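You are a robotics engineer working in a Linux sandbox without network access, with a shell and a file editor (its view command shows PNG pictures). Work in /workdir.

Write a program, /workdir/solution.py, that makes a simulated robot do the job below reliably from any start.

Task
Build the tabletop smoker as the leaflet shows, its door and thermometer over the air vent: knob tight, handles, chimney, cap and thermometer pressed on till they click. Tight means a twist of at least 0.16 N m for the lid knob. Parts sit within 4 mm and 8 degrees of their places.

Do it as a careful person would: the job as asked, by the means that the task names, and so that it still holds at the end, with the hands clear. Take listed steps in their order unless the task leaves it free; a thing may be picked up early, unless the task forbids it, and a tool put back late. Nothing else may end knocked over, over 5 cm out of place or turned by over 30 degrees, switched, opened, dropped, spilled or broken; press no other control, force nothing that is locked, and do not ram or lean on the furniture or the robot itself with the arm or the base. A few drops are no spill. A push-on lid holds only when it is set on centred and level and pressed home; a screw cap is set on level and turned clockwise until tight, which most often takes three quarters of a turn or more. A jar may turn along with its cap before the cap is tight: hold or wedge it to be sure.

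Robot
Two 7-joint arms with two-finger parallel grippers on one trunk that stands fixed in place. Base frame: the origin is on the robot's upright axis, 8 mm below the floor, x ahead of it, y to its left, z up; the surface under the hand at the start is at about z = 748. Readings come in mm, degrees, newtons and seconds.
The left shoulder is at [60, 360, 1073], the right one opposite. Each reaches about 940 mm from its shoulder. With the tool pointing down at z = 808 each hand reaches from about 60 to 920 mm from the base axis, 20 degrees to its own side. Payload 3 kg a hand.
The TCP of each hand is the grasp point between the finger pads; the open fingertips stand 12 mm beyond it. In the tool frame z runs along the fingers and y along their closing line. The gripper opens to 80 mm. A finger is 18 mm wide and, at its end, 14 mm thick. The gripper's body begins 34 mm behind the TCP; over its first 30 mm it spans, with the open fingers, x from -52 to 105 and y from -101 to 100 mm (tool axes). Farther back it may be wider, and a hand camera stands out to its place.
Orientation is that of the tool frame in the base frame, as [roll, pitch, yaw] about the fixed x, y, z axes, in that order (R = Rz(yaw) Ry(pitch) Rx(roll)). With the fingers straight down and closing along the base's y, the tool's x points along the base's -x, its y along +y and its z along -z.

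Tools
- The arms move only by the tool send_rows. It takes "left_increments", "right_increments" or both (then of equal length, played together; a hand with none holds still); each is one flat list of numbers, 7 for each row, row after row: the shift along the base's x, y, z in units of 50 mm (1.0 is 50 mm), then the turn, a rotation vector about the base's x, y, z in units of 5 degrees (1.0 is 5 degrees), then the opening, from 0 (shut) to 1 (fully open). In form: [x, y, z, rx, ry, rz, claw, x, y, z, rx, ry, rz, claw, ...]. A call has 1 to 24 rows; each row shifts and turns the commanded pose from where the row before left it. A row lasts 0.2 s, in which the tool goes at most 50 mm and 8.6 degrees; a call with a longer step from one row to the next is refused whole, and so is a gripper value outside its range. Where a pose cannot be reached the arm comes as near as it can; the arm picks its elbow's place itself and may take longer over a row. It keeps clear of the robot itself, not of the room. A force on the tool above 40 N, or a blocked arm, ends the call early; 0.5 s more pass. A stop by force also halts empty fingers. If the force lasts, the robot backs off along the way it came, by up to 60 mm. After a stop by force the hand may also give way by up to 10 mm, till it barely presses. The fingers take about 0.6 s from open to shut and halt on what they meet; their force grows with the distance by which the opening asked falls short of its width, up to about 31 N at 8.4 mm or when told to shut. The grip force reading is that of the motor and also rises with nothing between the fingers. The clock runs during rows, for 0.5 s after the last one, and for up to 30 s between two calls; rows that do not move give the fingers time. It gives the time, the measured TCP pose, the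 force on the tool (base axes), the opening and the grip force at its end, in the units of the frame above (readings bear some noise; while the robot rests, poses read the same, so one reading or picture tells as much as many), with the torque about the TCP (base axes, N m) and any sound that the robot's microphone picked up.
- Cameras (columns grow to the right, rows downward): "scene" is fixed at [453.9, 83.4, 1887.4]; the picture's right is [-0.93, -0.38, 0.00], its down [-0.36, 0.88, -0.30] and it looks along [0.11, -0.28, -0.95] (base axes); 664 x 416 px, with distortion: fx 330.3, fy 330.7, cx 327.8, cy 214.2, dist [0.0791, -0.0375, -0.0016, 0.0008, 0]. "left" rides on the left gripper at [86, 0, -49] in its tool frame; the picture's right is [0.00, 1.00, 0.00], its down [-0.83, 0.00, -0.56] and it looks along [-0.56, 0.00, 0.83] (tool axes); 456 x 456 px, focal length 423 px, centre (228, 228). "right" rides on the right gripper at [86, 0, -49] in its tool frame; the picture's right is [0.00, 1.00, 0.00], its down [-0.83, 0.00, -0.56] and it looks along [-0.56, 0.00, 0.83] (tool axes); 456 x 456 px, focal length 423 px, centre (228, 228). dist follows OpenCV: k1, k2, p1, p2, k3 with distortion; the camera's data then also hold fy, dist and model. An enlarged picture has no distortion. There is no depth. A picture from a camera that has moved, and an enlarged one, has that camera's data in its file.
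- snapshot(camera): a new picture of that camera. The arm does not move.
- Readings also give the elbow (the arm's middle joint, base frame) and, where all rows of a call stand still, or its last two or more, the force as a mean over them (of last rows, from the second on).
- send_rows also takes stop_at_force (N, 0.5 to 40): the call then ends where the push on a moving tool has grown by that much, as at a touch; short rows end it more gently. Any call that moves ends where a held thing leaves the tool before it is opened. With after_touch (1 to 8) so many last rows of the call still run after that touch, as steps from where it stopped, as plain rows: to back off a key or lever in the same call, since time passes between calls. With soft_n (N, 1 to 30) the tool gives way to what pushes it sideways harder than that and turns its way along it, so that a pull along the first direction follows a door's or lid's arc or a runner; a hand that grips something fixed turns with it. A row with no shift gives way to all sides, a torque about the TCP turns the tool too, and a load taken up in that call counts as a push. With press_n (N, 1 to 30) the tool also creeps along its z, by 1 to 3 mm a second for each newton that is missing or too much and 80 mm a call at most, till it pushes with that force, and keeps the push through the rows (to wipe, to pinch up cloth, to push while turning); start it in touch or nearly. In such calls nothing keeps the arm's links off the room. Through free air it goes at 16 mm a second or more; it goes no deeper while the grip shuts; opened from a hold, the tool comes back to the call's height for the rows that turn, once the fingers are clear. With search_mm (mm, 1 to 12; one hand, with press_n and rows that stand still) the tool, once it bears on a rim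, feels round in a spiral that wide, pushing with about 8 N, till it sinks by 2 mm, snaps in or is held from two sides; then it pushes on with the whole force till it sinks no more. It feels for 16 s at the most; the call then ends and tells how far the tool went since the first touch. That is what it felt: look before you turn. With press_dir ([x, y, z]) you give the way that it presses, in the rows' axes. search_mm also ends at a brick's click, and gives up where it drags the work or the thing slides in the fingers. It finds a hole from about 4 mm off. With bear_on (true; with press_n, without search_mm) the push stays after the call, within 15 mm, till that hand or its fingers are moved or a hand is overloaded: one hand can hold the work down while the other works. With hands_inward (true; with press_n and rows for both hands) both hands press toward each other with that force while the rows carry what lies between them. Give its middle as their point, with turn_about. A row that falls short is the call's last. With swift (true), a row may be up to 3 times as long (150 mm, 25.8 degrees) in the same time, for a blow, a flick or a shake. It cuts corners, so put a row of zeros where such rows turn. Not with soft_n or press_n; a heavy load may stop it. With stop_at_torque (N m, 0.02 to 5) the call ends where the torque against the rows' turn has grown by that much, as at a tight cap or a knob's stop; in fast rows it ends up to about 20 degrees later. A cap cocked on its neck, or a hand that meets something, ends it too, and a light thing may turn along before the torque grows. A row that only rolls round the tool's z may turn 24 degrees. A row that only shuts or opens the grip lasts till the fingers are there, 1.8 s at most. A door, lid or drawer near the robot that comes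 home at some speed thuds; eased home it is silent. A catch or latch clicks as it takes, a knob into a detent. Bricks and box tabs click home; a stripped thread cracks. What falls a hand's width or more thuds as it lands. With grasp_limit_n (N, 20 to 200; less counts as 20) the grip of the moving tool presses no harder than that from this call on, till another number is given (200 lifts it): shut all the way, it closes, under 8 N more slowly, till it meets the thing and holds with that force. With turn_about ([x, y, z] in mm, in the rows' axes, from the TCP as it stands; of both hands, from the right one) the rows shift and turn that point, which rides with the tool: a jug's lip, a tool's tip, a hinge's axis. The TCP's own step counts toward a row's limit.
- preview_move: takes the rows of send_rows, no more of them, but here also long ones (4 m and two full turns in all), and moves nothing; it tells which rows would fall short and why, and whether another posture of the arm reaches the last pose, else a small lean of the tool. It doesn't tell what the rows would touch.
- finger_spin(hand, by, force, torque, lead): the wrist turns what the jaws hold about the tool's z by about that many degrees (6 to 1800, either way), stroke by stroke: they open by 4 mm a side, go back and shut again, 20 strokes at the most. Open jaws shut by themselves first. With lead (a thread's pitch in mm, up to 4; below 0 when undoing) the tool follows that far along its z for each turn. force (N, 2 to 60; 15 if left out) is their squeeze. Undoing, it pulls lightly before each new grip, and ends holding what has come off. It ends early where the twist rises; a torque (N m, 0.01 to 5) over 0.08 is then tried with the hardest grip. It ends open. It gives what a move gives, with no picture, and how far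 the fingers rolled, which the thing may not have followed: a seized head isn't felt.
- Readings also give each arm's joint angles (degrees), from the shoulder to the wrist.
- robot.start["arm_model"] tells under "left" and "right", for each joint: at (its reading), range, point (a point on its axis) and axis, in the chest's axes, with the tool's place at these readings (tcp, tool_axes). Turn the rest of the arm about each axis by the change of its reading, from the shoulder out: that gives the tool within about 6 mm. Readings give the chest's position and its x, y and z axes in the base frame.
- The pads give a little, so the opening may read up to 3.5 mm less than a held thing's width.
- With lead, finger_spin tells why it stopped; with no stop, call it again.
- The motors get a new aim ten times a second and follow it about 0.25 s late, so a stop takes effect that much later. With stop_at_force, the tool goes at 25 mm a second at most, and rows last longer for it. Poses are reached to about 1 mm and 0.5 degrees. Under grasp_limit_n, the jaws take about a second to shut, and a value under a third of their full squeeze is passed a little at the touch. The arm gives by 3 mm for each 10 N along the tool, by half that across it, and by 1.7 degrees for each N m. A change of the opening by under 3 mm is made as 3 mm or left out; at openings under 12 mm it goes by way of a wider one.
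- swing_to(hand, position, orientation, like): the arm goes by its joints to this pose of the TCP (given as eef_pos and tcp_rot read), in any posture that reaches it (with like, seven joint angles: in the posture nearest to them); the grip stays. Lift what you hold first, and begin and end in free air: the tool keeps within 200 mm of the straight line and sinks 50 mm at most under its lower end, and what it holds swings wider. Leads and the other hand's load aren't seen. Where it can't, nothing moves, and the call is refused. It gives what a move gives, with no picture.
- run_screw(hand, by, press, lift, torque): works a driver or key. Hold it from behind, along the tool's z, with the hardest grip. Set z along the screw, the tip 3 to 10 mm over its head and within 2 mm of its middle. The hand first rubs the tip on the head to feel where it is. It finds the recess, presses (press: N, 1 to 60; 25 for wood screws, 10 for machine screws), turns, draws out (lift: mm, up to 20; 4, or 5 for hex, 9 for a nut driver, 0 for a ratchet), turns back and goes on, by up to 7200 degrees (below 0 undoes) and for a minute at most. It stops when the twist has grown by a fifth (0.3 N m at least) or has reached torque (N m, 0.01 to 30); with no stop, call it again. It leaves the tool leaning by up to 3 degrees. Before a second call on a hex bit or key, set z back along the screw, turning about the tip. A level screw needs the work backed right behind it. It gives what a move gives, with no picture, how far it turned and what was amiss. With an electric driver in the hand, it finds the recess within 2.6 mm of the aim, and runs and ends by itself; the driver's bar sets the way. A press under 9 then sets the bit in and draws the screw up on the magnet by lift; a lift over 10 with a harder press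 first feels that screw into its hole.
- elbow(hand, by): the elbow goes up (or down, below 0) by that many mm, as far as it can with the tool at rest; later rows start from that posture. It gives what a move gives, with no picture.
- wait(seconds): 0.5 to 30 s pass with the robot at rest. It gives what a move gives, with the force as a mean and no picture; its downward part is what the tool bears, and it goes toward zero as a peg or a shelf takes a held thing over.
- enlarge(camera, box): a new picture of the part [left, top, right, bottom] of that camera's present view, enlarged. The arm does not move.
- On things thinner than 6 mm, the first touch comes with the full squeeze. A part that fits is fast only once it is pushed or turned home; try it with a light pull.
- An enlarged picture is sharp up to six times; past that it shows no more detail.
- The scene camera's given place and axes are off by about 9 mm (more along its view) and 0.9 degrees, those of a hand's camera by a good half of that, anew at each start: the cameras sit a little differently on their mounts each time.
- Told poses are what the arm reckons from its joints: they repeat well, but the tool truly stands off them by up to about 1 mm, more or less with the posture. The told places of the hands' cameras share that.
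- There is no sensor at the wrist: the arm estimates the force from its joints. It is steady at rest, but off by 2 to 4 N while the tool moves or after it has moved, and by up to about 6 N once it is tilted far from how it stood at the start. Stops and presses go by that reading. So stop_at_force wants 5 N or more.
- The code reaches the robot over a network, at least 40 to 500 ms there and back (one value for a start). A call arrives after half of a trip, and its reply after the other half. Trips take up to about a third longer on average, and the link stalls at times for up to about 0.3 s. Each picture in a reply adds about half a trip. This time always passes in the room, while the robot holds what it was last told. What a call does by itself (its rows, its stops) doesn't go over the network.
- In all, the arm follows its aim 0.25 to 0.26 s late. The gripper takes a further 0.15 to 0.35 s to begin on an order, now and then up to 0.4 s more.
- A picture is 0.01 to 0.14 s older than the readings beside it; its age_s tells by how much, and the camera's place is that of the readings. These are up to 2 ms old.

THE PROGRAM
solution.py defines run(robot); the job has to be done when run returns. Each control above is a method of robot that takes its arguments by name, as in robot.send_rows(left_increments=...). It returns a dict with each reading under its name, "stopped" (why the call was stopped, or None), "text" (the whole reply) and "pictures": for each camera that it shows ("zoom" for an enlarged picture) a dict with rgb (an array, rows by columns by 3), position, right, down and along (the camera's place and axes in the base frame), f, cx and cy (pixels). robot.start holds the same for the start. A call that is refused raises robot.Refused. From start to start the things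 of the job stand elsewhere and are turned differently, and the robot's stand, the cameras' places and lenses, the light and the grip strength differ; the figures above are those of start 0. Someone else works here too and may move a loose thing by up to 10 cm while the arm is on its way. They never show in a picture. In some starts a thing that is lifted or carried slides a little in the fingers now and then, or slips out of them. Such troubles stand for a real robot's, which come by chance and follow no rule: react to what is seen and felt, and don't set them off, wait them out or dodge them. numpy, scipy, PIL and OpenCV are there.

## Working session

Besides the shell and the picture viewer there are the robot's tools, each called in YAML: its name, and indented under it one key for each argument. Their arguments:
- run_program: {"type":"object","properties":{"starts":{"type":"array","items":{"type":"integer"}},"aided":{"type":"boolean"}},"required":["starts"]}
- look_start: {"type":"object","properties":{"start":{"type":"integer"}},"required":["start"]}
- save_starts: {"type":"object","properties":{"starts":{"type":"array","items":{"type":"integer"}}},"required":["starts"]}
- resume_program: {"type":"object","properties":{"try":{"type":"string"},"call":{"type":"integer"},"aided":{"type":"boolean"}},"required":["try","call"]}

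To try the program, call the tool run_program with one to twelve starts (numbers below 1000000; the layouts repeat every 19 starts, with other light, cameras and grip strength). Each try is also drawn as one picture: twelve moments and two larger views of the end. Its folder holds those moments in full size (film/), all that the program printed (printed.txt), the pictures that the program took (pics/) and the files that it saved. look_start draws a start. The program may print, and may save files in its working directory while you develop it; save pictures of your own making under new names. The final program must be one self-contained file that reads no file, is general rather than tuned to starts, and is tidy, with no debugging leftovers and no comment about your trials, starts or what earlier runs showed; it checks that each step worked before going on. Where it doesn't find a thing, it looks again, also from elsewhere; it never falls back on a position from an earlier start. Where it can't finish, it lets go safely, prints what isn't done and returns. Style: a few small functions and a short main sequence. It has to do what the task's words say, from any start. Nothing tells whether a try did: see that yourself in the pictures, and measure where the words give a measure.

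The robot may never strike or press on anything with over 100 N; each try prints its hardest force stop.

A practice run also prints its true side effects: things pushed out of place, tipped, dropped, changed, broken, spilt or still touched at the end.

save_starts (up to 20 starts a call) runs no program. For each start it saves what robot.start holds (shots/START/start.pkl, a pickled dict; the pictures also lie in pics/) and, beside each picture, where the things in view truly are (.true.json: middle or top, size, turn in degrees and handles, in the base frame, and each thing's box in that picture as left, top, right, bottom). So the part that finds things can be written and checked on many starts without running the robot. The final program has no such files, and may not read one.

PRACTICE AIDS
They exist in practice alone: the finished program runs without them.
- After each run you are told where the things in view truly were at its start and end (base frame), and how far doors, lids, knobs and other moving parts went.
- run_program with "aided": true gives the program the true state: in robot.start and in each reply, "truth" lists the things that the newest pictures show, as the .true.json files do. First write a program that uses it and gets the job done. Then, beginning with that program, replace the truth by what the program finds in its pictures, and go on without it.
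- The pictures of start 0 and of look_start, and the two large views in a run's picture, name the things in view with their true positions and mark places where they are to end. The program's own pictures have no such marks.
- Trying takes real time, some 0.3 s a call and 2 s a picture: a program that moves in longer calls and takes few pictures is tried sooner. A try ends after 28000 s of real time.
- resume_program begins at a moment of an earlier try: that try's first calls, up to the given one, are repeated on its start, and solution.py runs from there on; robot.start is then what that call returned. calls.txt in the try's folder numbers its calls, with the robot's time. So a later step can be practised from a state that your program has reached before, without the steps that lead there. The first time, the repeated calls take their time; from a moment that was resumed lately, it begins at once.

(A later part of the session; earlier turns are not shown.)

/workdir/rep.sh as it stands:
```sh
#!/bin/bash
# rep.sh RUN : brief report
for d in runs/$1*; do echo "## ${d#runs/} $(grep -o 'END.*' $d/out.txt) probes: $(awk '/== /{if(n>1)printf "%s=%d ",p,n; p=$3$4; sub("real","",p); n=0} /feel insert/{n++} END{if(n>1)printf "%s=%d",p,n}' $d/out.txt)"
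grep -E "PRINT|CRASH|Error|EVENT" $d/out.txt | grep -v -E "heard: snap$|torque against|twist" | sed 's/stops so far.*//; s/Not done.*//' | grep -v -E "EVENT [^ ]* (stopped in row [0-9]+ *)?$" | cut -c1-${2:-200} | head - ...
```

```bash
cd /workdir && cat src/f_bench.py src/e_parts.py
```

```text
# ---------------------------------------------------------------- knowing where things are

# The left hand's x, y, z, yaw and tilt for a look over the table; the right hand mirrors them.
SURVEY = [(400, 620, 1200, 10, -14), (420, 320, 1200, 0, -4), (450, 80, 1200, -10, -14), (700, 250, 1180, 80, -10),
          (480, 520, 1200, 90, -14), (640, 360, 1130, 0, -20), (720, 420, 1180, -90, -2), (620, 300, 1150, -180, -25)]
LOOKING = 44  # the opening at which a hand's camera sees both fingers whole
SURE = 0.2  # the score from which a thing counts as seen
TALLEST = 130  # of the loose things
ARMS_APART = 240
TABLE_MIDDLE, TABLE_SPAN = frame(650, -100), [400, 800]


def cheapest(options, surcharge):
    """The best of (cost, option) pairs after a surcharge, which is only worked out where it can matter."""
    least, choice = np.inf, None
    for cost, option in sorted(options, key=lambda entry: entry[0]):
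        if cost >= least:
            break
        cost += surcharge(option)
        if cost < least:
            least, choice = cost, option
    return least, choice


class Bench:
    """The arms, and what is known of the things on the table."""

    def __init__(self, robot):
        self.arms = [Arm(robot, name) for name in ("left", "right")]
        self.table, self.things, self.carriers, self.arm = 740, {}, {}, self.arms[0]
        for name, (shape, _, riders) in LAYOUT.items():
            self.things[name] = Body(shape, TABLE_MIDDLE)
            self.things |= {rider: Body(SHAPES[rider], TABLE_MIDDLE @ frame(*at)) for rider, at in riders.items()}
            self.carriers |= dict.fromkeys(riders, name)
        self.lost, self.shifts = set(self.things), itertools.cycle((0, 50, -25, 25))
        self.vacated = []  # free places on the table
        self.failures = []  # the tool's poses for grasps of the present part that came to nothing

    @property
    def clicks(self):
        return sum(arm.clicks for arm in self.arms)

    def partner(self, arm):
        return self.arms[arm is self.arms[0]]

    def others(self, *names):
        known = [body for name, body in self.things.items() if name not in (*names, *self.lost)]
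        return known + [Body(TABLE, frame(z=self.table))]

    def skyline(self, *names):
        """What a travelling hand keeps clear of, also if something on the table has been moved."""
        return self.others(*names) + [Body(TABLE, frame(z=self.table + TALLEST))]

    def stack(self, name):
        """The thing and all that it carries."""
        return [name] + [top for rider, carrier in self.carriers.items() if carrier == name for top in self.stack(rider)]

    def put(self, name, pose):
        sunk = self.table - apply(pose, self.things[name].shape.wire)[:, 2].min()
        motion = raised(pose, max(0, sunk - 1)) @ inv(self.things[name].pose)
        for moved in self.stack(name):
            self.things[moved].pose = motion @ self.things[moved].pose
            self.lost.discard(moved)

    def seat(self, part):
        return self.things[part.host].pose @ part.seat

    def is_seated(self, part):
        miss = inv(self.seat(part)) @ self.things[part.name].pose
        return (max(norm(miss[:3, 3]), norm(miss[:3, 2] - [0, 0, 1]) * part.shape.radius) < 3.8
                and (part.symmetry == ROUND or abs(wrap(yaw_of(miss), part.symmetry)) < 4))

    def use(self, arm):
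        for other in self.arms:
            if other is not arm or abs(arm.joints[2]) > 40:
                other.park(self.skyline())
        self.arm = arm

    def overview(self):
        """Shots of the whole table, each time from somewhat other places."""
        shots, shift = [], next(self.shifts)
        for arm in (self.arm, self.partner(self.arm)):
            self.use(arm)
            arm.opening = LOOKING
            for x, y, z, yaw, tilt in SURVEY:
                arm.travel(tool_pose([x + shift, (y + shift) * arm.side, z], yaw * arm.side, tilt), self.skyline())
                shots.append(arm.shoot())
        return shots

    def survey(self):
        shots, lenses = self.overview(), [arm.lens for arm in self.arms]
        self.table = align_lenses(shots, lenses, self.table)
        for name in LAYOUT:
            self.find(name, shots)
        self.table = fit_lenses(shots, lenses, self.others()[:-1], self.table)

    def stands_apart(self, body):
        return all(norm((body.pose - other.pose)[:2, 3]) > 0.8 * sum(b.shape.bounds.high[:2].min() for b in (body, other))
                   for other in self.others()[:-1])

    def has_room(self, body):
        """Whether the body is neither sunk into something known nor the same as it."""
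        return all(clearance([body], [other], 0) > -3.5
                   and (other.shape is not body.shape or norm(body.middle - other.middle) > 10)
                   for other in self.others()[:-1])

    def spots(self, name):
        """Places all over the table, four of them next to where the thing was."""
        places = self.things[name].middle[:2] + grid(200, 800, 1600)[:, :2, 3] + 100
        return [frame(*place, self.table) for place in places if all(abs(place - TABLE_MIDDLE[:2, 3]) < TABLE_SPAN)]

    def standing(self, name, shots):
        """The score and body for a thing, with what it carries, that stands anywhere on the table."""
        (shape, turns, _), back, others = LAYOUT[name], inv(self.things[name].pose), self.others()
        whole = Shape(*(solid for body in map(self.things.get, self.stack(name))
                        for solid in body.shape.solids_at(back @ body.pose)))
        poses = [spot @ turn for spot in self.spots(name) for turn in around(*turns or [0])]
        for mark, body in ranked(search(whole if turns else whole.drawing(False), poses, shots, STANDING, others)):
            if self.stands_apart(Body(shape, body.pose)) and (name != "knob" or brownness(body, shots, others) > 0.7):
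                return [(mark, body if turns else turned_to_fit(Body(whole, body.pose), shots, others))]
        return []

    def fallen(self, part, shots):
        """Scores and bodies for a part where it was, in its seat and lying anywhere on the table."""
        poses = [raised(spot @ stance, 3) for spot in self.spots(part.name) for stance in part.stances(15)]
        found = search(part.shape, poses, shots, FALLEN, self.others())
        found += [match(Body(part.shape, pose), shots, FALLEN, self.others())
                  for pose in (self.things[part.name].pose, self.seat(part))]
        return [(mark, Body(part.shape, levelled(body.pose)) if part.symmetry == ROUND else body)
                for mark, body in found if self.has_room(body)]

    def find(self, name, shots, part=None):
        """Searches for a thing and, if it is a part that has been handled, in every way in which it may lie."""
        self.carriers.pop(name, None)
        self.lost.update(self.stack(name))
        found = (self.standing(name, shots) if name in LAYOUT else []) + (self.fallen(part, shots) if part else [])
        for mark, body in ranked(found)[:1]:
            if mark > SURE:
                self.put(name, body.pose)

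    def is_gone(self, name, shots):
        body, others = self.things[name], self.others(name)
        in_view = sum(len(shot.outline(body, others)[0]) for shot in shots) > 150
        return in_view and scan(body, shots, grid(1, 4, 4), others)[0] < 0.7 * SURE

    def review(self, name):
        """Looks all around a thing and over the table, and searches for whatever is not in its place."""
        shots = []
        with contextlib.suppress(Trouble):
            while len(shots) < 4 and name not in self.lost:
                shots.append(self.point(self.arm, name, heading(self.arm.pose) + 90, 400, -10).shoot())
        shots += self.overview()
        for other in LAYOUT:
            if other not in (name, *self.carriers) and (other in self.lost or self.is_gone(other, shots)):
                self.find(other, shots)
        self.find(name, shots, next((part for part in PARTS if part.name == name), None))
        if name in self.lost:
            raise Trouble(f"the {name} is nowhere to be seen", name)

    def point(self, arm, name, yaw, distance, tilt, period=360):
        """Gives the arm's camera a clear view of a thing, from about that side and distance."""
        body, partner = self.things[name], self.partner(arm)
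        others = self.others(name) + partner.bodies(partner.pose, partner.width)[:2]
        points, options = apply(body.pose, body.shape.wire[::3]), []
        for turn, lean, farther in itertools.product(range(-180, 180, 15), (0, -10, 10, -25), (0, -50, 60, 130)):
            pose = tool_pose(body.middle, yaw + turn, tilt + lean)
            pose = pose @ frame(*-apply(arm.lens.mount, np.array([0, 0, distance + farther])))
            options.append((arm.strain(pose) + (wrap(turn, period) / 20) ** 2 + abs(lean) / 5 + abs(farther) / 30, pose))

        def hindrance(pose):
            if (cdist(arm.shadow(pose), partner.shadow(partner.pose)).min() < ARMS_APART
                    or clearance(arm.bodies(pose, 80), self.skyline(), 25) < 25):
                return np.inf
            eye = (pose @ arm.lens.mount)[:3, 3]
            return 20 * np.any([other.hides(points, eye) for other in others], axis=0).mean()

        pose = cheapest(options, hindrance)[1]
        if pose is None:
            raise Trouble(f"the {arm.name} hand finds no view of the {name}")
        arm.opening = 80
        arm.travel(pose, self.skyline())
        return arm

    def locate(self, name, shots, slack=STANDING):
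        """Fits a thing anew near its known place."""
        body, others = self.things[name], self.others(name)
        mark, body = match(body, shots, slack, others)
        if name in LAYOUT and not LAYOUT[name][1]:
            body = turned_to_fit(body, shots, others, span=16)
            fit(body, shots, slack, others)
        if min(mark / 1.3, score(body, shots[-1:], others)) < SURE / 2:
            raise Trouble(f"the {name} is not where it was expected", name)
        self.put(name, body.pose)

    def inspect(self, name, yaw, tilt=0):
        shot = self.point(self.arm, name, yaw, 310, tilt).shoot(self.things[name])
        self.locate(name, [shot])
        return shot

    def face(self, name):
        """Inspects a thing from the smoker's front."""
        return self.inspect(name, yaw_of(self.things["bowl"].pose) - 15 * self.arm.side, 5)


# ---------------------------------------------------------------- choosing a grasp

BACK = frame(z=-35)  # from a grasp to where the open fingers are clear of the part
MOST_LEAN = 55


@dataclass
class Way:
    """One way to hold a part where it rests."""
    tool: np.ndarray
    effort: float
    risk: Callable  # worked out only where it can matter


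@dataclass
class Grasp:
    arm: Arm
    grip: Grip
    hold: np.ndarray  # the tool's pose in the part's frame
    goal: np.ndarray  # the part's pose in its host's frame
    direct: bool  # whether that is its seat


def risk(arm, pose, opening, width, body, obstacles):
    """The cost of how narrowly the hand gets to a body with open fingers, and up with shut ones."""
    empty = [arm.bodies(pose @ frame(z=-back), opening) for back in (0, 12, 35)]
    full = [arm.bodies(raised(pose, height), width) for height in (12, 30, 60)]
    fingers, hand = 4, 15
    for ways, near in ((empty, obstacles + [body]), (full, obstacles)):
        fingers = clearance([way[0] for way in ways], obstacles, fingers)
        hand = clearance([body for way in ways for body in way[1:]], near, hand) if fingers > 0.8 else 0
        if hand < 2.5 or clearance([empty[0][0]], [body], 1) < 0.8:
            return np.inf
    return 8 / fingers + 60 / hand - 6


def is_blind(bench, part, camera):
    """Whether the host hides the part's foot from a camera that rises with it to the seat's mouth."""
    foot, eye = (raised(pose, part.depth + 5)[:3, 3] for pose in (bench.seat(part), camera))
    return bench.things[part.host].hides(foot[None], eye)[0]


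def ways_to_hold(bench, part, pose, seated=False):
    """Lists the ways for each arm, grip and angle of the hand."""
    ways, body, others = collections.defaultdict(list), Body(part.shape, pose), bench.others(part.name)
    for grip, flip, tilt in itertools.product(part.grips, (0, 180), range(-180, 180, 6)):
        tools = pose @ around(*range(0, 360, part.symmetry)) @ grip.at @ tool_pose([0, 0, 0], flip, tilt) @ frame(z=-3)
        for arm, tool in itertools.product(bench.arms, tools[(lean(tools) < MOST_LEAN) & (abs(tools[:, 2, 1]) < 0.24)]):
            effort = max(arm.strain(tool), arm.strain(raised(tool, part.headroom if seated else 35)))
            if effort < np.inf:
                effort += grip.cost / 2 + lean(tool) / 9 + (lean(tool) / 42) ** 4
                effort += 12 * (seated and is_blind(bench, part, tool @ arm.lens.mount))
                effort += sum(5 for failed in bench.failures if norm(turn_of(inv(failed) @ tool)) < 30)
                danger = functools.partial(risk, arm, tool, grip.release if seated else grip.opening, grip.width, body, others)
                ways[arm, grip, flip, tilt].append(Way(tool, effort, functools.cache(danger)))
    return ways


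def link(takes, goals):
    """The cheapest pair of ways that brings a part in one grasp to one of some (cost, ways) goals."""
    return cheapest([(cost + take.effort + put.effort, (take, put, *key[:2])) for cost, puts in goals for key in takes
                     for take, put in itertools.product(takes[key], puts.get(key, ()))],
                    lambda option: option[0].risk() + option[1].risk())


def choose_grasp(bench, part):
    """The grasp that best takes the part to its seat, or else to a free place on the way there."""
    pose, stops = bench.things[part.name].pose, []
    takes, goals = ways_to_hold(bench, part, pose), [(0, ways_to_hold(bench, part, bench.seat(part), seated=True))]
    for _ in range(3):
        choice = link(takes, goals)[1]
        if choice:
            take, put, arm, grip = choice
            hold = inv(pose) @ take.tool
            return Grasp(arm, grip, hold, inv(bench.things[part.host].pose) @ put.tool @ inv(hold), direct=not stops)
        stops = stops or [ways_to_hold(bench, part, place @ stance) for place in bench.vacated for stance in part.stances(45)]
        goals = sorted(((link(stop, goals)[0], stop) for stop in stops), key=lambda goal: goal[0])[:8]
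    raise Trouble(f"no hand can bring the {part.name} to its seat")


# ---------------------------------------------------------------- the leaflet

@dataclass(eq=False)
class Grip:
    """Where the middle of the pads goes on a part; they close along that frame's y."""
    at: np.ndarray
    width: float
    opening: float  # to take it
    release: float  # to let go of it
    cost: float = 0


@dataclass(eq=False)
class Part:
    name: str
    shape: Shape
    host: str  # the part that takes it
    seat: np.ndarray  # its place in the host's frame
    depth: float  # of its way in, from the seat's mouth
    symmetry: int  # the turn after which it is the same again
    grips: list
    fastening: str = "loose"
    tumbles: tuple = ()  # the tilts at which a small part comes to rest after a fall

    @property
    def headroom(self):
        """The height over its seat at which it is clear of its host."""
        return SHAPES[self.host].bounds.high[2] - self.seat[2, 3] + 12

    def stances(self, step):
        """The poses in which it can rest on a level top, turned by so many degrees from one to the next."""
        depth, width, _ = self.shape.bounds.high
        for tilt in self.tumbles:
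            pose = frame(roll=tilt) @ frame(yaw=90 * (width > 2 * depth)) @ frame(*-self.shape.middle)
            pose = raised(pose, -apply(pose, self.shape.wire)[:, 2].min())
            yield from around(*range(0, 360 if tilt % 180 else self.symmetry, step)) @ pose


ROUND = 15


def centre_grips(z, width, cost=0):
    return [Grip(frame(x, 0, z), width, width + 16, width + 12, cost + 4 * abs(x)) for x in (0, 4)]


DOOR_GRIPS = [Grip(frame(x, 0, z), 24, 38, 32, cost) for x, z, cost in ((-5, 62, 0), (-5, 66, 3), (-9, 60, 20))]
HANDLE_GRIPS = [Grip(frame(x, 0, z), 16, 28, 20, cost) for x, z, cost in ((27, 27, 0), (31, 26, 1), (30, 29.5, 4))]
HANDLE_GRIPS += [Grip(frame(0, y, z, yaw=90), 69, 80, 77, cost=25) for y, z in ((0, 25), (3, 22), (6, 22), (0, 16))]
HANDLE_GRIPS += [Grip(frame(x, 6, 22, roll=90), 16, 32, 28, cost=25) for x in (-25, 25)]
PARTS = [
    Part("basket", BASKET, "bowl", frame(z=40), 8, ROUND, [Grip(frame(0, 48.5, 36), 3, 22, 18)]),
    Part("chunk", CHUNK, "basket", frame(z=3), 20, ROUND,
         [Grip(frame(z=32), 36.5, 52, 44), Grip(frame(z=18, roll=90), 36, 52, 48)], tumbles=(0, 90)),
    Part("barrel", BARREL, "bowl", frame(z=88), 12, 360,
         [Grip(at @ frame(0, 88.5, 123), 3, 20, 18) for at in around(*range(0, 360, 10))]),
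    Part("door", DOOR, "barrel", frame(-97, 0, 24), 47, 180, DOOR_GRIPS, tumbles=(90,)),
    Part("left handle", HANDLE, "barrel", frame(0, 113, 92.5), 13, 180, HANDLE_GRIPS, "push", (90, 180)),
    Part("right handle", HANDLE, "barrel", frame(0, -113, 92.5), 13, 180, HANDLE_GRIPS, "push", (90, 180)),
    Part("pan", PAN, "barrel", frame(z=39), 45, ROUND,
         [Grip(frame(z=z), 18, 36, 30, cost) for z, cost in ((61, 0), (65, 5))]),
    Part("grate", GRATE, "barrel", frame(z=112), 20, 180,
         [Grip(frame(z=18, yaw=90), 4, 22, 18), Grip(frame(z=19), 34, 48, 44, cost=6)]),
    Part("lid", LID, "barrel", frame(z=124), 8, 360,
         [Grip(at @ frame(z=70), 6, 22, 18) for at in around(*range(0, 180, 15))]),
    Part("knob", KNOB, "lid", frame(z=56), 14, ROUND, centre_grips(25, 30) + centre_grips(20, 30, cost=20),
         "screw", (0, 71, 100, 180)),
    Part("chimney", CHIMNEY, "lid", frame(45, 0, 56), 12, ROUND,
         centre_grips(49, 27.5) + [Grip(frame(z=30, roll=90), 60, 78, 74)], "press", (0, 90)),
    Part("cap", CAP, "chimney", frame(z=50), 10, ROUND, centre_grips(18, 38) + centre_grips(12, 38, cost=20),
         "press", (0, 51, 90, 153)),
    Part("thermometer", THERMOMETER, "lid", frame(-46, 0, 28), 40, ROUND,
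         centre_grips(48, 36) + centre_grips(38.5, 36, cost=20), "press", (68, 100, 180))]

# What there is to find at first: the shape, the turns to try for one that isn't round, and what it holds.
LAYOUT = {
    "barrel": (BARREL, None, {}), "bowl": (BOWL, None, {}), "lid": (LID, None, {}),
    "pan": (PAN, [0], {}), "grate": (GRATE, None, {}), "basket": (BASKET, [0], {}),
    "stand": (STAND, range(-56, 57, 8), {"thermometer": (0, 105, 10), "chimney": (0, 45, 10),
                                         "cap": (0, -12, 10), "door": (0, -88, 10)}),
    "rest": (REST, range(-90, 90, 15), {"left handle": (0, 25, 7), "right handle": (0, -25, 7)}),
    "chunk": (CHUNK, [0], {}), "knob": (KNOB, [0], {})}
SHAPES = {"bowl": BOWL} | {part.name: part.shape for part in PARTS}
CLICKING = [part for part in PARTS if part.fastening in ("push", "press")]
```

```bash
cd /workdir && ./rep.sh 024 140 14 | head -c 9000
```

```text
## 024_start1 END real 6489 cpu 1364 rss 722 probes: cap=46 
267|128 PRINT inject
287|137 PRINT chunk: practice drop
1165|588 PRINT inject
1171|592 PRINT lid: practice drop
1716|832 EVENT fit_part/tighten/turn_knob stopped in row 18 (left hand): the torque grew by the amount asked
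1729|841 EVENT fit_part/tighten/turn_knob stopped in row 3 (left hand): the torque grew by the amount asked
1773|867 PRINT inject
1798|877 PRINT chimney: practice drop
1918|942 PRINT chimney: no hand can bring the chimney to its seat
2079|1008 PRINT chimney: no hand can bring the chimney to its seat
2238|1075 PRINT chimney: no hand can bring the chimney to its seat
2629|1245 PRINT chimney: the chimney did not click
2865|1355 PRINT chimney: the chimney did not click
3123|1471 PRINT chimney: the chimney did not click
## 024_start12 END real 3382 cpu 627 rss 578 probes: 
161|69 PRINT basket: the basket is not where it was expected
515|263 PRINT inject
521|267 PRINT barrel: practice drop
801|406 PRINT inject
806|410 PRINT door: practice drop
1549|798 PRINT inject
1580|809 PRINT knob: practice drop
1766|889 PRINT knob: the knob is not where it was expected
1940|964 PRINT knob: the knob is not where it was expected
2128|1045 PRINT knob: the knob is not where it was expected
2304|1120 PRINT knob: the knob is not where it was expected
2479|1195 PRINT knob: the knob is not where it was expected
2672|1283 PRINT knob: something is in the way of the left hand
2672|1283 PRINT SKIP the knob could not be fitted
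## 024_start14 END real 2393 cpu 237 rss 404 probes: 
1283|644 EVENT fit_part/tighten/turn_knob stopped in row 17 (right hand): the torque grew by the amount asked
1294|652 EVENT fit_part/tighten/turn_knob stopped in row 3 (right hand): the torque grew by the amount asked
1558|809 PRINT The smoker is built.
## 024_start2 END real 10089 cpu 1618 rss 861 probes: chimney=5 cap=35 thermometer=2
477|226 EVENT take/move/follow stopped in row 6 (right hand): the held thing left the tool
480|228 PRINT door: the right hand was stopped: stopped in row 6 (right hand): the held thing left the tool; the commanded pose is now the m
1619|730 EVENT fit_part/tighten/turn_knob stopped in row 15 (left hand): the torque grew by the amount asked
1632|739 EVENT fit_part/tighten/turn_knob stopped in row 3 (left hand): the torque grew by the amount asked
1679|763 EVENT grip_knob/jaws/stay stopped in row 1 (left hand): the force on the tool passed its limit at 40 N (the readings are from after
1734|790 PRINT knob: the lid does not stay over the vent
1928|867 EVENT fit_part/tighten/turn_knob stopped in row 6 (left hand): the torque grew by the amount asked
1942|876 EVENT fit_part/tighten/turn_knob stopped in row 3 (left hand): the torque grew by the amount asked
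1955|885 EVENT fit_part/tighten/turn_knob stopped in row 3 (left hand): the torque grew by the amount asked
1970|894 EVENT fit_part/tighten/turn_knob stopped in row 6 (left hand): the torque grew by the amount asked
2200|999 PRINT chimney: the chimney did not click
2394|1088 EVENT take/move/follow stopped in row 6 (left hand): the held thing left the tool
2397|1090 PRINT chimney: the left hand was stopped: stopped in row 6 (left hand): the held thing left the tool; the commanded pose is now th
2757|1255 PRINT chimney: the chimney did not click
## 024_start4 END real 4020 cpu 605 rss 610 probes: chimney=3 
948|515 PRINT knob: the knob is not where it was expected
1424|708 EVENT fit_part/tighten/turn_knob stopped in row 15 (left hand): the torque grew by the amount asked
1442|717 EVENT fit_part/tighten/turn_knob stopped in row 19 (left hand): the torque grew by the amount asked
1451|723 EVENT fit_part/tighten/turn_knob stopped in row 3 (left hand): the torque grew by the amount asked
1470|733 PRINT knob: something is in the way of the left hand
1638|807 PRINT knob: the knob is not where it was expected
1827|895 PRINT knob: something is in the way of the left hand
2015|981 PRINT knob: something is in the way of the left hand
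2193|1059 PRINT knob: the knob is not where it was expected
2370|1135 PRINT knob: the knob is not where it was expected
2370|1135 PRINT SKIP the knob could not be fitted
2451|1179 PRINT chimney: the lid is not where it was expected
2566|1243 PRINT chimney: the lid is nowhere to be seen
2681|1295 PRINT chimney: the lid is nowhere to be seen
## 024_start6 END real 3615 cpu 576 rss 571 probes: 
686|373 EVENT travel/move/follow heard: thud stopped in row 8 (right hand): the held thing left the tool
689|375 PRINT pan: the right hand was stopped: stopped in row 8 (right hand): the held thing left the tool; the commanded pose is now the me
869|463 EVENT take/move/follow stopped in row 6 (right hand): the held thing left the tool
872|465 PRINT pan: the right hand was stopped: stopped in row 6 (right hand): the held thing left the tool; the commanded pose is now the me
1596|807 EVENT fit_part/tighten/turn_knob stopped in row 13 (left hand): the torque grew by the amount asked
1608|816 EVENT fit_part/tighten/turn_knob stopped in row 3 (left hand): the torque grew by the amount asked
1740|892 EVENT travel/move/follow heard: thud stopped in row 7 (right hand): the held thing left the tool
1744|894 PRINT cap: the right hand was stopped: stopped in row 7 (right hand): the held thing left the tool; the commanded pose is now the m
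1920|973 PRINT cap: the cap is not where it was expected
2118|1061 PRINT cap: something is in the way of the left hand
2304|1141 PRINT cap: the cap is not where it was expected
2491|1221 PRINT cap: the cap is not where it was expected
2682|1304 PRINT cap: the cap is not where it was expected
2872|1387 PRINT cap: the cap is not where it was expected
## 024_start7 END real 2987 cpu 586 rss 582 probes: 
621|337 PRINT inject
644|344 PRINT right handle: something is in the way of the right hand
761|409 PRINT right handle: no hand can bring the right handle to its seat
917|476 PRINT right handle: no hand can bring the right handle to its seat
1071|543 PRINT right handle: no hand can bring the right handle to its seat
1226|610 PRINT right handle: no hand can bring the right handle to its seat
1378|677 PRINT right handle: no hand can bring the right handle to its seat
1533|744 PRINT right handle: no hand can bring the right handle to its seat
1533|744 PRINT SKIP the right handle could not be fitted
1599|767 EVENT take/move/follow stopped in row 6 (right hand): the held thing left the tool
1602|769 PRINT pan: the right hand was stopped: stopped in row 6 (right hand): the held thing left the tool; the commanded pose is now the m
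1996|982 PRINT lid: the lid does not sit right
2113|1047 PRINT lid: the lid is nowhere to be seen
2218|1099 PRINT lid: the lid is nowhere to be seen
## 024_start9 END real 6463 cpu 644 rss 719 probes: chimney=69 
155|70 PRINT basket: the basket is not where it was expected
1172|659 EVENT fit_part/tighten/turn_knob stopped in row 7 (left hand): the torque grew by the amount asked
1243|685 EVENT fit_part/tighten/turn_knob stopped in row 11 (left hand): the torque grew by the amount asked
1278|696 EVENT fit_part/tighten/turn_knob stopped in row 19 (left hand): the torque grew by the amount asked
1373|730 EVENT fit_part/tighten/turn_knob stopped in row 3 (left hand): the torque grew by the amount asked
1384|739 EVENT fit_part/tighten/turn_knob stopped in row 3 (left hand): the torque grew by the amount asked
1563|884 PRINT chimney: the chimney does not go into its seat
1900|1068 PRINT chimney: the chimney did not click
2201|1272 PRINT chimney: the chimney does not go into its seat
2497|1472 PRINT chimney: the chimney does not go into its seat
2911|1730 PRINT chimney: the chimney did not click
3254|1907 PRINT chimney: the chimney did not click
3659|2157 PRINT chimney: the chimney did not click
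3659|2157 PRINT SKIP the chimney could not be fitted
```

```bash
cd /workdir && cat src/c_vision.py
```

```text
# ---------------------------------------------------------------- seeing

def camera_pose(picture):
    pose = frame(*picture["position"])
    pose[:3, :3] = Rotation.from_matrix(np.transpose([picture[k] for k in ("right", "down", "along")])).as_matrix()
    return pose


class Shot:
    """A hand camera's picture, kept as its edges."""

    def __init__(self, picture, lens, opening):
        self.lens, self.focal = lens, picture["f"]
        self.centre = np.array([picture["cx"], picture["cy"]]) - 0.5
        self.told = camera_pose(picture)
        self.fingers = Body(finger_shape(round(opening, 1)), self.told @ inv(lens.mount))
        self.blockers = [self.fingers]
        self.rgb = np.ascontiguousarray(picture["rgb"], np.uint8)
        self.size = np.array(self.rgb.shape[1::-1])
        smooth = cv2.GaussianBlur(np.float32(self.rgb), (0, 0), 0.8)
        light = np.sqrt(cv2.GaussianBlur(smooth, (0, 0), 6) + 10)
        dx, dy = cv2.Scharr(smooth, -1, 1, 0) / light, cv2.Scharr(smooth, -1, 0, 1) / light
        self.tensor = np.dstack([(dx * dx).sum(2), (dx * dy).sum(2), (dy * dy).sum(2)])
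        self.tensor /= np.median(self.tensor[..., 0] + self.tensor[..., 2]) + 1e-6
        self.maps = {}

    @property
    def pose(self):
        return self.told @ self.lens.error

    def project(self, points):
        local = apply(inv(self.pose), points)
        return local[..., :2] / np.maximum(local[..., 2:], 1) * self.focal + self.centre

    def shows(self, pixels, margin=3):
        return ((pixels > margin) & (pixels < self.size - 1 - margin)).all(-1)

    def pixel_size(self, body):
        return norm(body.middle - self.pose[:3, 3]) / self.focal

    def closeness(self, body):
        """By how much a near body's edges may stray by more pixels than a far one's."""
        return np.clip(0.6 / self.pixel_size(body), 1, 2)

    def outline(self, body, others=()):
        """The body's edge points in view, and their normals in the picture."""
        eye, pixel = self.pose[:3, 3], self.pixel_size(body)
        if not self.shows(self.project(body.middle), -1.5 * body.shape.radius / pixel):
            return np.zeros((0, 3)), np.zeros((0, 2))
        edges = body.edges(max(3 * pixel, body.shape.radius / 50), eye)
        edges = edges[self.shows(self.project(edges[:, :3]))]
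        for blocker in {body, *self.blockers, *others}:
            edges = edges[~blocker.hides(edges[:, :3], eye)]
        pixels = self.project(edges[:, :3])
        along = self.project(edges[:, :3] + 0.1 * edges[:, 3:]) - pixels
        normals = along[:, ::-1] * [1, -1] / (norm(along, axis=1, keepdims=True) + 1e-9)
        apart = np.unique(np.round(pixels / 1.5) @ [1, 4096], return_index=True)[1]
        return edges[apart, :3], normals[apart]

    def nearest_edges(self, points, normals, reach):
        """Where the picture has an edge across each normal, within so many pixels, and how clear it is."""
        steps = np.arange(-reach - 1, reach + 1.1, 0.5)
        pixels = self.project(points)
        probes = np.float32(pixels[:, None] + steps[:, None] * normals[:, None])
        slope, clear = edge_strength(cv2.remap(self.tensor, probes, None, cv2.INTER_CUBIC), normals[:, None])
        before, here, after = slope[:, :-2], slope[:, 1:-1], slope[:, 2:]
        clear = clear[:, 1:-1] * ((here >= before) & (here > after))
        offset = steps[1:-1] + 0.25 * (after - before) / np.maximum(2 * here - before - after, 1e-6)
        best = np.arange(len(points)), (clear * np.exp(-(steps[1:-1] / reach) ** 2)).argmax(1)
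        return pixels + offset[best].clip(-reach - 1, reach + 1)[:, None] * normals, clear[best]

    def edge_maps(self, blur):
        """For 12 directions: by how many per cent better than its surroundings a pixel fits an edge near by."""
        if blur not in self.maps:
            disc = cv2.getStructuringElement(cv2.MORPH_ELLIPSE, (2 * blur + 1,) * 2)
            maps = []
            for angle in np.arange(12) * np.pi / 12:
                near = cv2.dilate(edge_strength(self.tensor, np.float32([np.cos(angle), np.sin(angle)]))[1], disc)
                maps.append(cv2.GaussianBlur(near, (0, 0), 0.3 + blur / 2) - cv2.blur(near, (41, 41)))
            self.maps[blur] = np.pad(np.int8(np.multiply(maps, 100)), ((0, 0), (1, 1), (1, 1)))
        return self.maps[blur]


def edge_strength(tensor, normal):
    """The slope across an edge with this normal, and from 0 to 1 how clearly there is one."""
    x, y = normal[..., 0], normal[..., 1]
    across = tensor[..., 0] * x * x + 2 * tensor[..., 1] * x * y + tensor[..., 2] * y * y
    along = tensor[..., 0] + tensor[..., 2] - across
    clear = (across - 4 * along).clip(0)
    return np.sqrt(across.clip(0)), clear / (clear + 6)


@dataclass
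class Lens:
    """A camera's told place on its tool, and how it truly sits off that."""
    mount: np.ndarray
    error: np.ndarray


def motions(amounts):
    """Frames from rows of x, y, z, roll, pitch and yaw."""
    frames = np.tile(np.eye(4), (len(amounts), 1, 1))
    frames[:, :3, :3] = Rotation.from_euler("xyz", amounts[:, 3:], degrees=True).as_matrix()
    frames[:, :3, 3] = amounts[:, :3]
    return frames


@functools.cache
def grid(step, *spans):
    """Shifts that fill a box about zero."""
    axes = [step * np.arange(-(span // step), span // step + 1) for span in (*spans, 0, 0, 0, 0)[:6]]
    return motions(np.stack(np.meshgrid(*axes), -1).reshape(-1, 6))


def scores(body, shots, moves, others, blur, count):
    """How well so many of the body's edge points fit the shots after each of some small moves."""
    total, seen = np.zeros(len(moves)), count / 3
    for shot in shots:
        points, normals = shot.outline(body, others)
        some = np.random.default_rng(0).permutation(len(points))[:count]
        if len(some):
            direction = np.round(np.arctan2(normals[some, 1], normals[some, 0]) * 12 / np.pi).astype(int) % 12
            to_camera = np.float32(np.tensordot(inv(shot.pose)[:3], moves, (1, 1)))
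            x, y, z = to_camera @ np.float32([*points[some].T, np.ones(len(some))])
            column, row = (np.int32(v * shot.focal / z + middle + 1.5).clip(0, size + 1)
                           for v, middle, size in zip((x, y), np.float32(shot.centre), shot.size))
            total += shot.edge_maps(round(blur * shot.closeness(body)))[direction, row, column].sum(1) / 100
            seen += len(some)
    return total / seen


def scan(body, shots, moves, others=(), blur=1, count=150):
    """The best score after one of the moves, and the body there."""
    marks = scores(body, shots, moves, others, blur, count)
    return marks.max(), Body(body.shape, moves[marks.argmax()] @ body.pose)


def ranked(scored):
    return sorted(scored, key=lambda entry: -entry[0])


def score(body, shots, others=(), count=300):
    return scan(body, shots, np.eye(4)[None], others, count=count)[0]


def turned_to_fit(body, shots, others, span=180):
    """The round body, turned about its axis to where the most of its marks fit."""
    marks = body.shape.drawing(True)
    angle = max(range(-span, span + 1, 2), key=lambda yaw: score(
        Body(marks, body.pose @ frame(yaw=yaw)), shots, others, count=30000) - min(abs(yaw), 10) / 30000)
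    return Body(body.shape, body.pose @ frame(yaw=angle))


def brownness(body, shots, others):
    """The share of the body's picture that is about as brown as the table."""
    brown = [False]
    for shot in shots:
        pixels = shot.project(body.middle + 0.7 * (shot.outline(body, others)[0] - body.middle))
        column, row = np.int32(pixels[shot.shows(pixels)]).T
        red, _, blue = shot.rgb[row, column].T + 5.0
        brown.extend(red > 1.35 * blue)
    return np.mean(brown)


def match(body, shots, slack, others, centre=None):
    """Tries poses within a few times the slack, ever closer around the best. Gives a score and the fitted body."""
    centre = frame(*body.middle) if centre is None else centre
    best, random = np.zeros((1, 6)), np.random.default_rng(0)
    for spread, blur in ((3, 3), (1.5, 2), (1, 2), (0.6, 1), (0.3, 1)):
        trials = random.choice(best, 3000) + random.normal(size=(3000, 6)) * random.uniform(0, spread, (3000, 1))
        marks = scores(body, shots, about(centre, motions(trials * slack)), others, blur, 150)
        best = trials[np.argsort(STRAY * norm(trials, axis=1) - marks)[:60]]
    near, far = (Body(body.shape, about(centre, frame(*amounts * slack)) @ body.pose) for amounts in (0 * best[0], best[0]))
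    for found in (near, far):
        fit(found, shots, slack, others, centre)
    return ranked([(score(near, shots, others), near), (score(far, shots, others) - STRAY * norm(best[0]), far)])[0]


def shortlist(scored, count):
    """The best bodies, no more than a quarter of them at one place."""
    kept = []
    for _, body in ranked(scored):
        if len(kept) < count and sum(norm(body.middle - other.middle) < 25 for other in kept) < count / 4:
            kept.append(body)
    return kept


def search(shape, poses, shots, slack, others):
    """Looks for the shape within 100 mm of each pose. Gives scores and bodies."""
    cells, rough = grid(68, 68, 68)[:, None] @ grid(4, 32, 32), []
    for pose in poses:
        marks = scores(Body(shape, pose), shots, np.concatenate(cells), (), blur=3, count=90).reshape(len(cells), -1)
        rough += [(own.max(), Body(shape, cell[own.argmax()] @ pose)) for cell, own in zip(cells, marks)]
    finer = (scan(body, shots, grid(2, 14, 14), others, blur=2, count=90) for body in shortlist(rough, 80))
    return [match(body, shots, slack, others) for body in shortlist(finer, 12)]


# By how much the x, y, z, roll, pitch and yaw of a thing are expected to be off.
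STANDING = [3, 3, 0.3, 0.1, 0.1, 8]
LEANING = [3, 3, 1, 3, 3, 8]
COCKED = [1, 1, 0.3, 1, 1, 1]
FALLEN = [3, 3, 3, 6, 6, 6]
HELD = [2, 0.5, 2, 1, 3, 1]
SHIFTED = [1, 1, 1, 0.01, 0.01, 0.01]
STRAY = 0.006  # what a pose that is off by so much has to gain in score


def adjust(sightings, place, slack):
    """Finds the numbers for place() that lay each (shot, body, others) on the picture's edges.

    slack tells how far each number is expected to lie from zero.
    """
    def misses(trial):
        place(trial * slack)
        return np.concatenate([((shot.project(apply(body.pose, points)) - found) * normals).sum(1)
                               for shot, body, points, normals, found in matches])

    amounts, unit = np.zeros(len(slack)), np.eye(len(slack))
    for reach in (4, 3, 2, 1.5):
        matches, weights = [], []
        for shot, body, others in sightings:
            points, normals = shot.outline(body, others)
            if len(points):
                pixels = reach * shot.closeness(body)
                found, clear = shot.nearest_edges(points, normals, pixels)
                matches.append((shot, body, apply(inv(body.pose), points), normals * 2 / pixels, found))
                weights.extend(clear * min(1, np.sqrt(200 / len(points))))
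        if not matches:
            break
        miss, step = misses(amounts), 0 * amounts
        slopes = np.transpose([(misses(amounts + 1e-6 * way) - miss) / 1e-6 for way in unit])
        for _ in range(8):
            trusted = slopes.T * (weights / (1 + (miss + slopes @ step) ** 2)) ** 2
            step = -np.linalg.solve(trusted @ slopes + unit, trusted @ miss + amounts)
        amounts += step
        place(amounts * slack)
    return amounts * slack


def fit(body, shots, slack, others, centre=None):
    """Moves the body onto its edges, by shifts and turns in the centre's frame (by default upright at its foot)."""
    pose, centre = body.pose, frame(*body.pose[:3, 3]) if centre is None else centre

    def place(amounts):
        body.pose = about(centre, frame(*amounts)) @ pose

    adjust([(shot, body, others) for shot in shots], place, slack)


def crossing(first, second, pixels):
    """Where the rays through paired pixels of two shots meet, and by how much they miss."""
    a, b = (np.c_[(p - shot.centre) / shot.focal, np.ones(len(p))] @ shot.pose[:3, :3].T
            for shot, p in zip((first, second), pixels))
    base, across = second.pose[:3, 3] - first.pose[:3, 3], np.cross(a, b)
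    depth = (np.cross(base, b) * across).sum(1) / (across ** 2).sum(1)
    return first.pose[:3, 3] + depth[:, None] * a, across @ base / norm(across, axis=1)


def common_spots(shots, table):
    """Pairs of shots with the pixels of spots on or over the table that both show."""
    sift = cv2.SIFT_create(1500, contrastThreshold=0.01, enable_precise_upscale=True)
    spots, pairs = {}, []
    for shot in shots:
        grey = np.uint8(16 * np.sqrt(np.float32(cv2.cvtColor(shot.rgb, cv2.COLOR_RGB2GRAY))))
        keys, looks = sift.detectAndCompute(grey, None)
        if len(keys) > 1:
            spots[shot] = np.array([key.pt for key in keys]), np.sqrt(looks / looks.sum(1, keepdims=True))
    for a, b in itertools.combinations(spots, 2):
        twins = np.array([(best.queryIdx, best.trainIdx)
                          for best, second in cv2.BFMatcher().knnMatch(spots[a][1], spots[b][1], k=2)
                          if best.distance < 0.75 * second.distance], int).reshape(-1, 2)
        pixels = np.array([spots[a][0][twins[:, 0]], spots[b][0][twins[:, 1]]])
        points, miss = crossing(a, b, pixels)
        good = (abs(miss) < 35) & (abs(points[:, 2] - table - 40) < 100)
        if good.sum() >= 6:
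            pairs.append((a, b, pixels[:, good]))
    return pairs


def centre_on_fingers(shots):
    """Shifts the lens of these shots to the place from which the fingers look as they do."""
    shifts = []
    for shot in shots:
        seen = ranked(scan(shot.fingers, [shot], some, blur=2) for some in np.array_split(grid(0.8, 18, 18, 18), 30))[0][1]
        shifts.append((shot.fingers.middle - seen.middle) @ shot.pose[:3, :3])
    shots[0].lens.error = frame(*np.median(shifts, axis=0))


def align_lenses(shots, lenses, table):
    """Corrects the lenses till the shots agree with each other. Gives the table's height."""
    for lens in lenses:
        centre_on_fingers([shot for shot in shots if shot.lens is lens])
    pairs, rough = common_spots(shots, table), [lens.error for lens in lenses]

    def misses(amounts):
        for lens, error, own in zip(lenses, rough, amounts.reshape(-1, 6)):
            lens.error = error @ frame(*own * LENS_SLACK)
        return np.concatenate([amounts] + [miss * min(1, np.sqrt(30 / len(miss)))
                                               for miss in (crossing(*pair)[1] for pair in pairs)])

    amounts = np.zeros(6 * len(lenses))
    for scale in (8, 2, 0.7):
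        amounts = least_squares(misses, amounts, loss="cauchy", f_scale=scale).x
    misses(amounts)
    points, miss = (np.concatenate(part) for part in zip(*(crossing(*pair) for pair in pairs)))
    heights = points[(abs(miss) < 1.5) & (abs(points[:, 2] - table) < 35), 2]
    return heights[np.exp(-((heights - heights[:, None]) / 2) ** 2).sum(1).argmax()]


LENS_SLACK = np.array([0.7, 0.7, 0.7, 0.6, 0.6, 0.6])


def fit_lenses(shots, lenses, bodies, table):
    """Fits the lenses, the table's height and the bodies' places together. Gives the height."""
    errors, poses = [lens.error for lens in lenses], [body.pose for body in bodies]

    def place(amounts):
        for lens, error, own in zip(lenses, errors, amounts[1:13].reshape(-1, 6)):
            lens.error = error @ frame(*own)
        for body, pose, (x, y, yaw) in zip(bodies, poses, amounts[13:].reshape(-1, 3)):
            body.pose = pose @ frame(x, y, amounts[0], yaw=yaw)

    sightings = [(shot, body, bodies) for shot in shots for body in (shot.fingers, *bodies)]
    return table + adjust(sightings, place, [5] + [2, 2, 2, 0.3, 0.3, 0.3] * 2 + [3, 3, 3] * len(bodies))[0]
```

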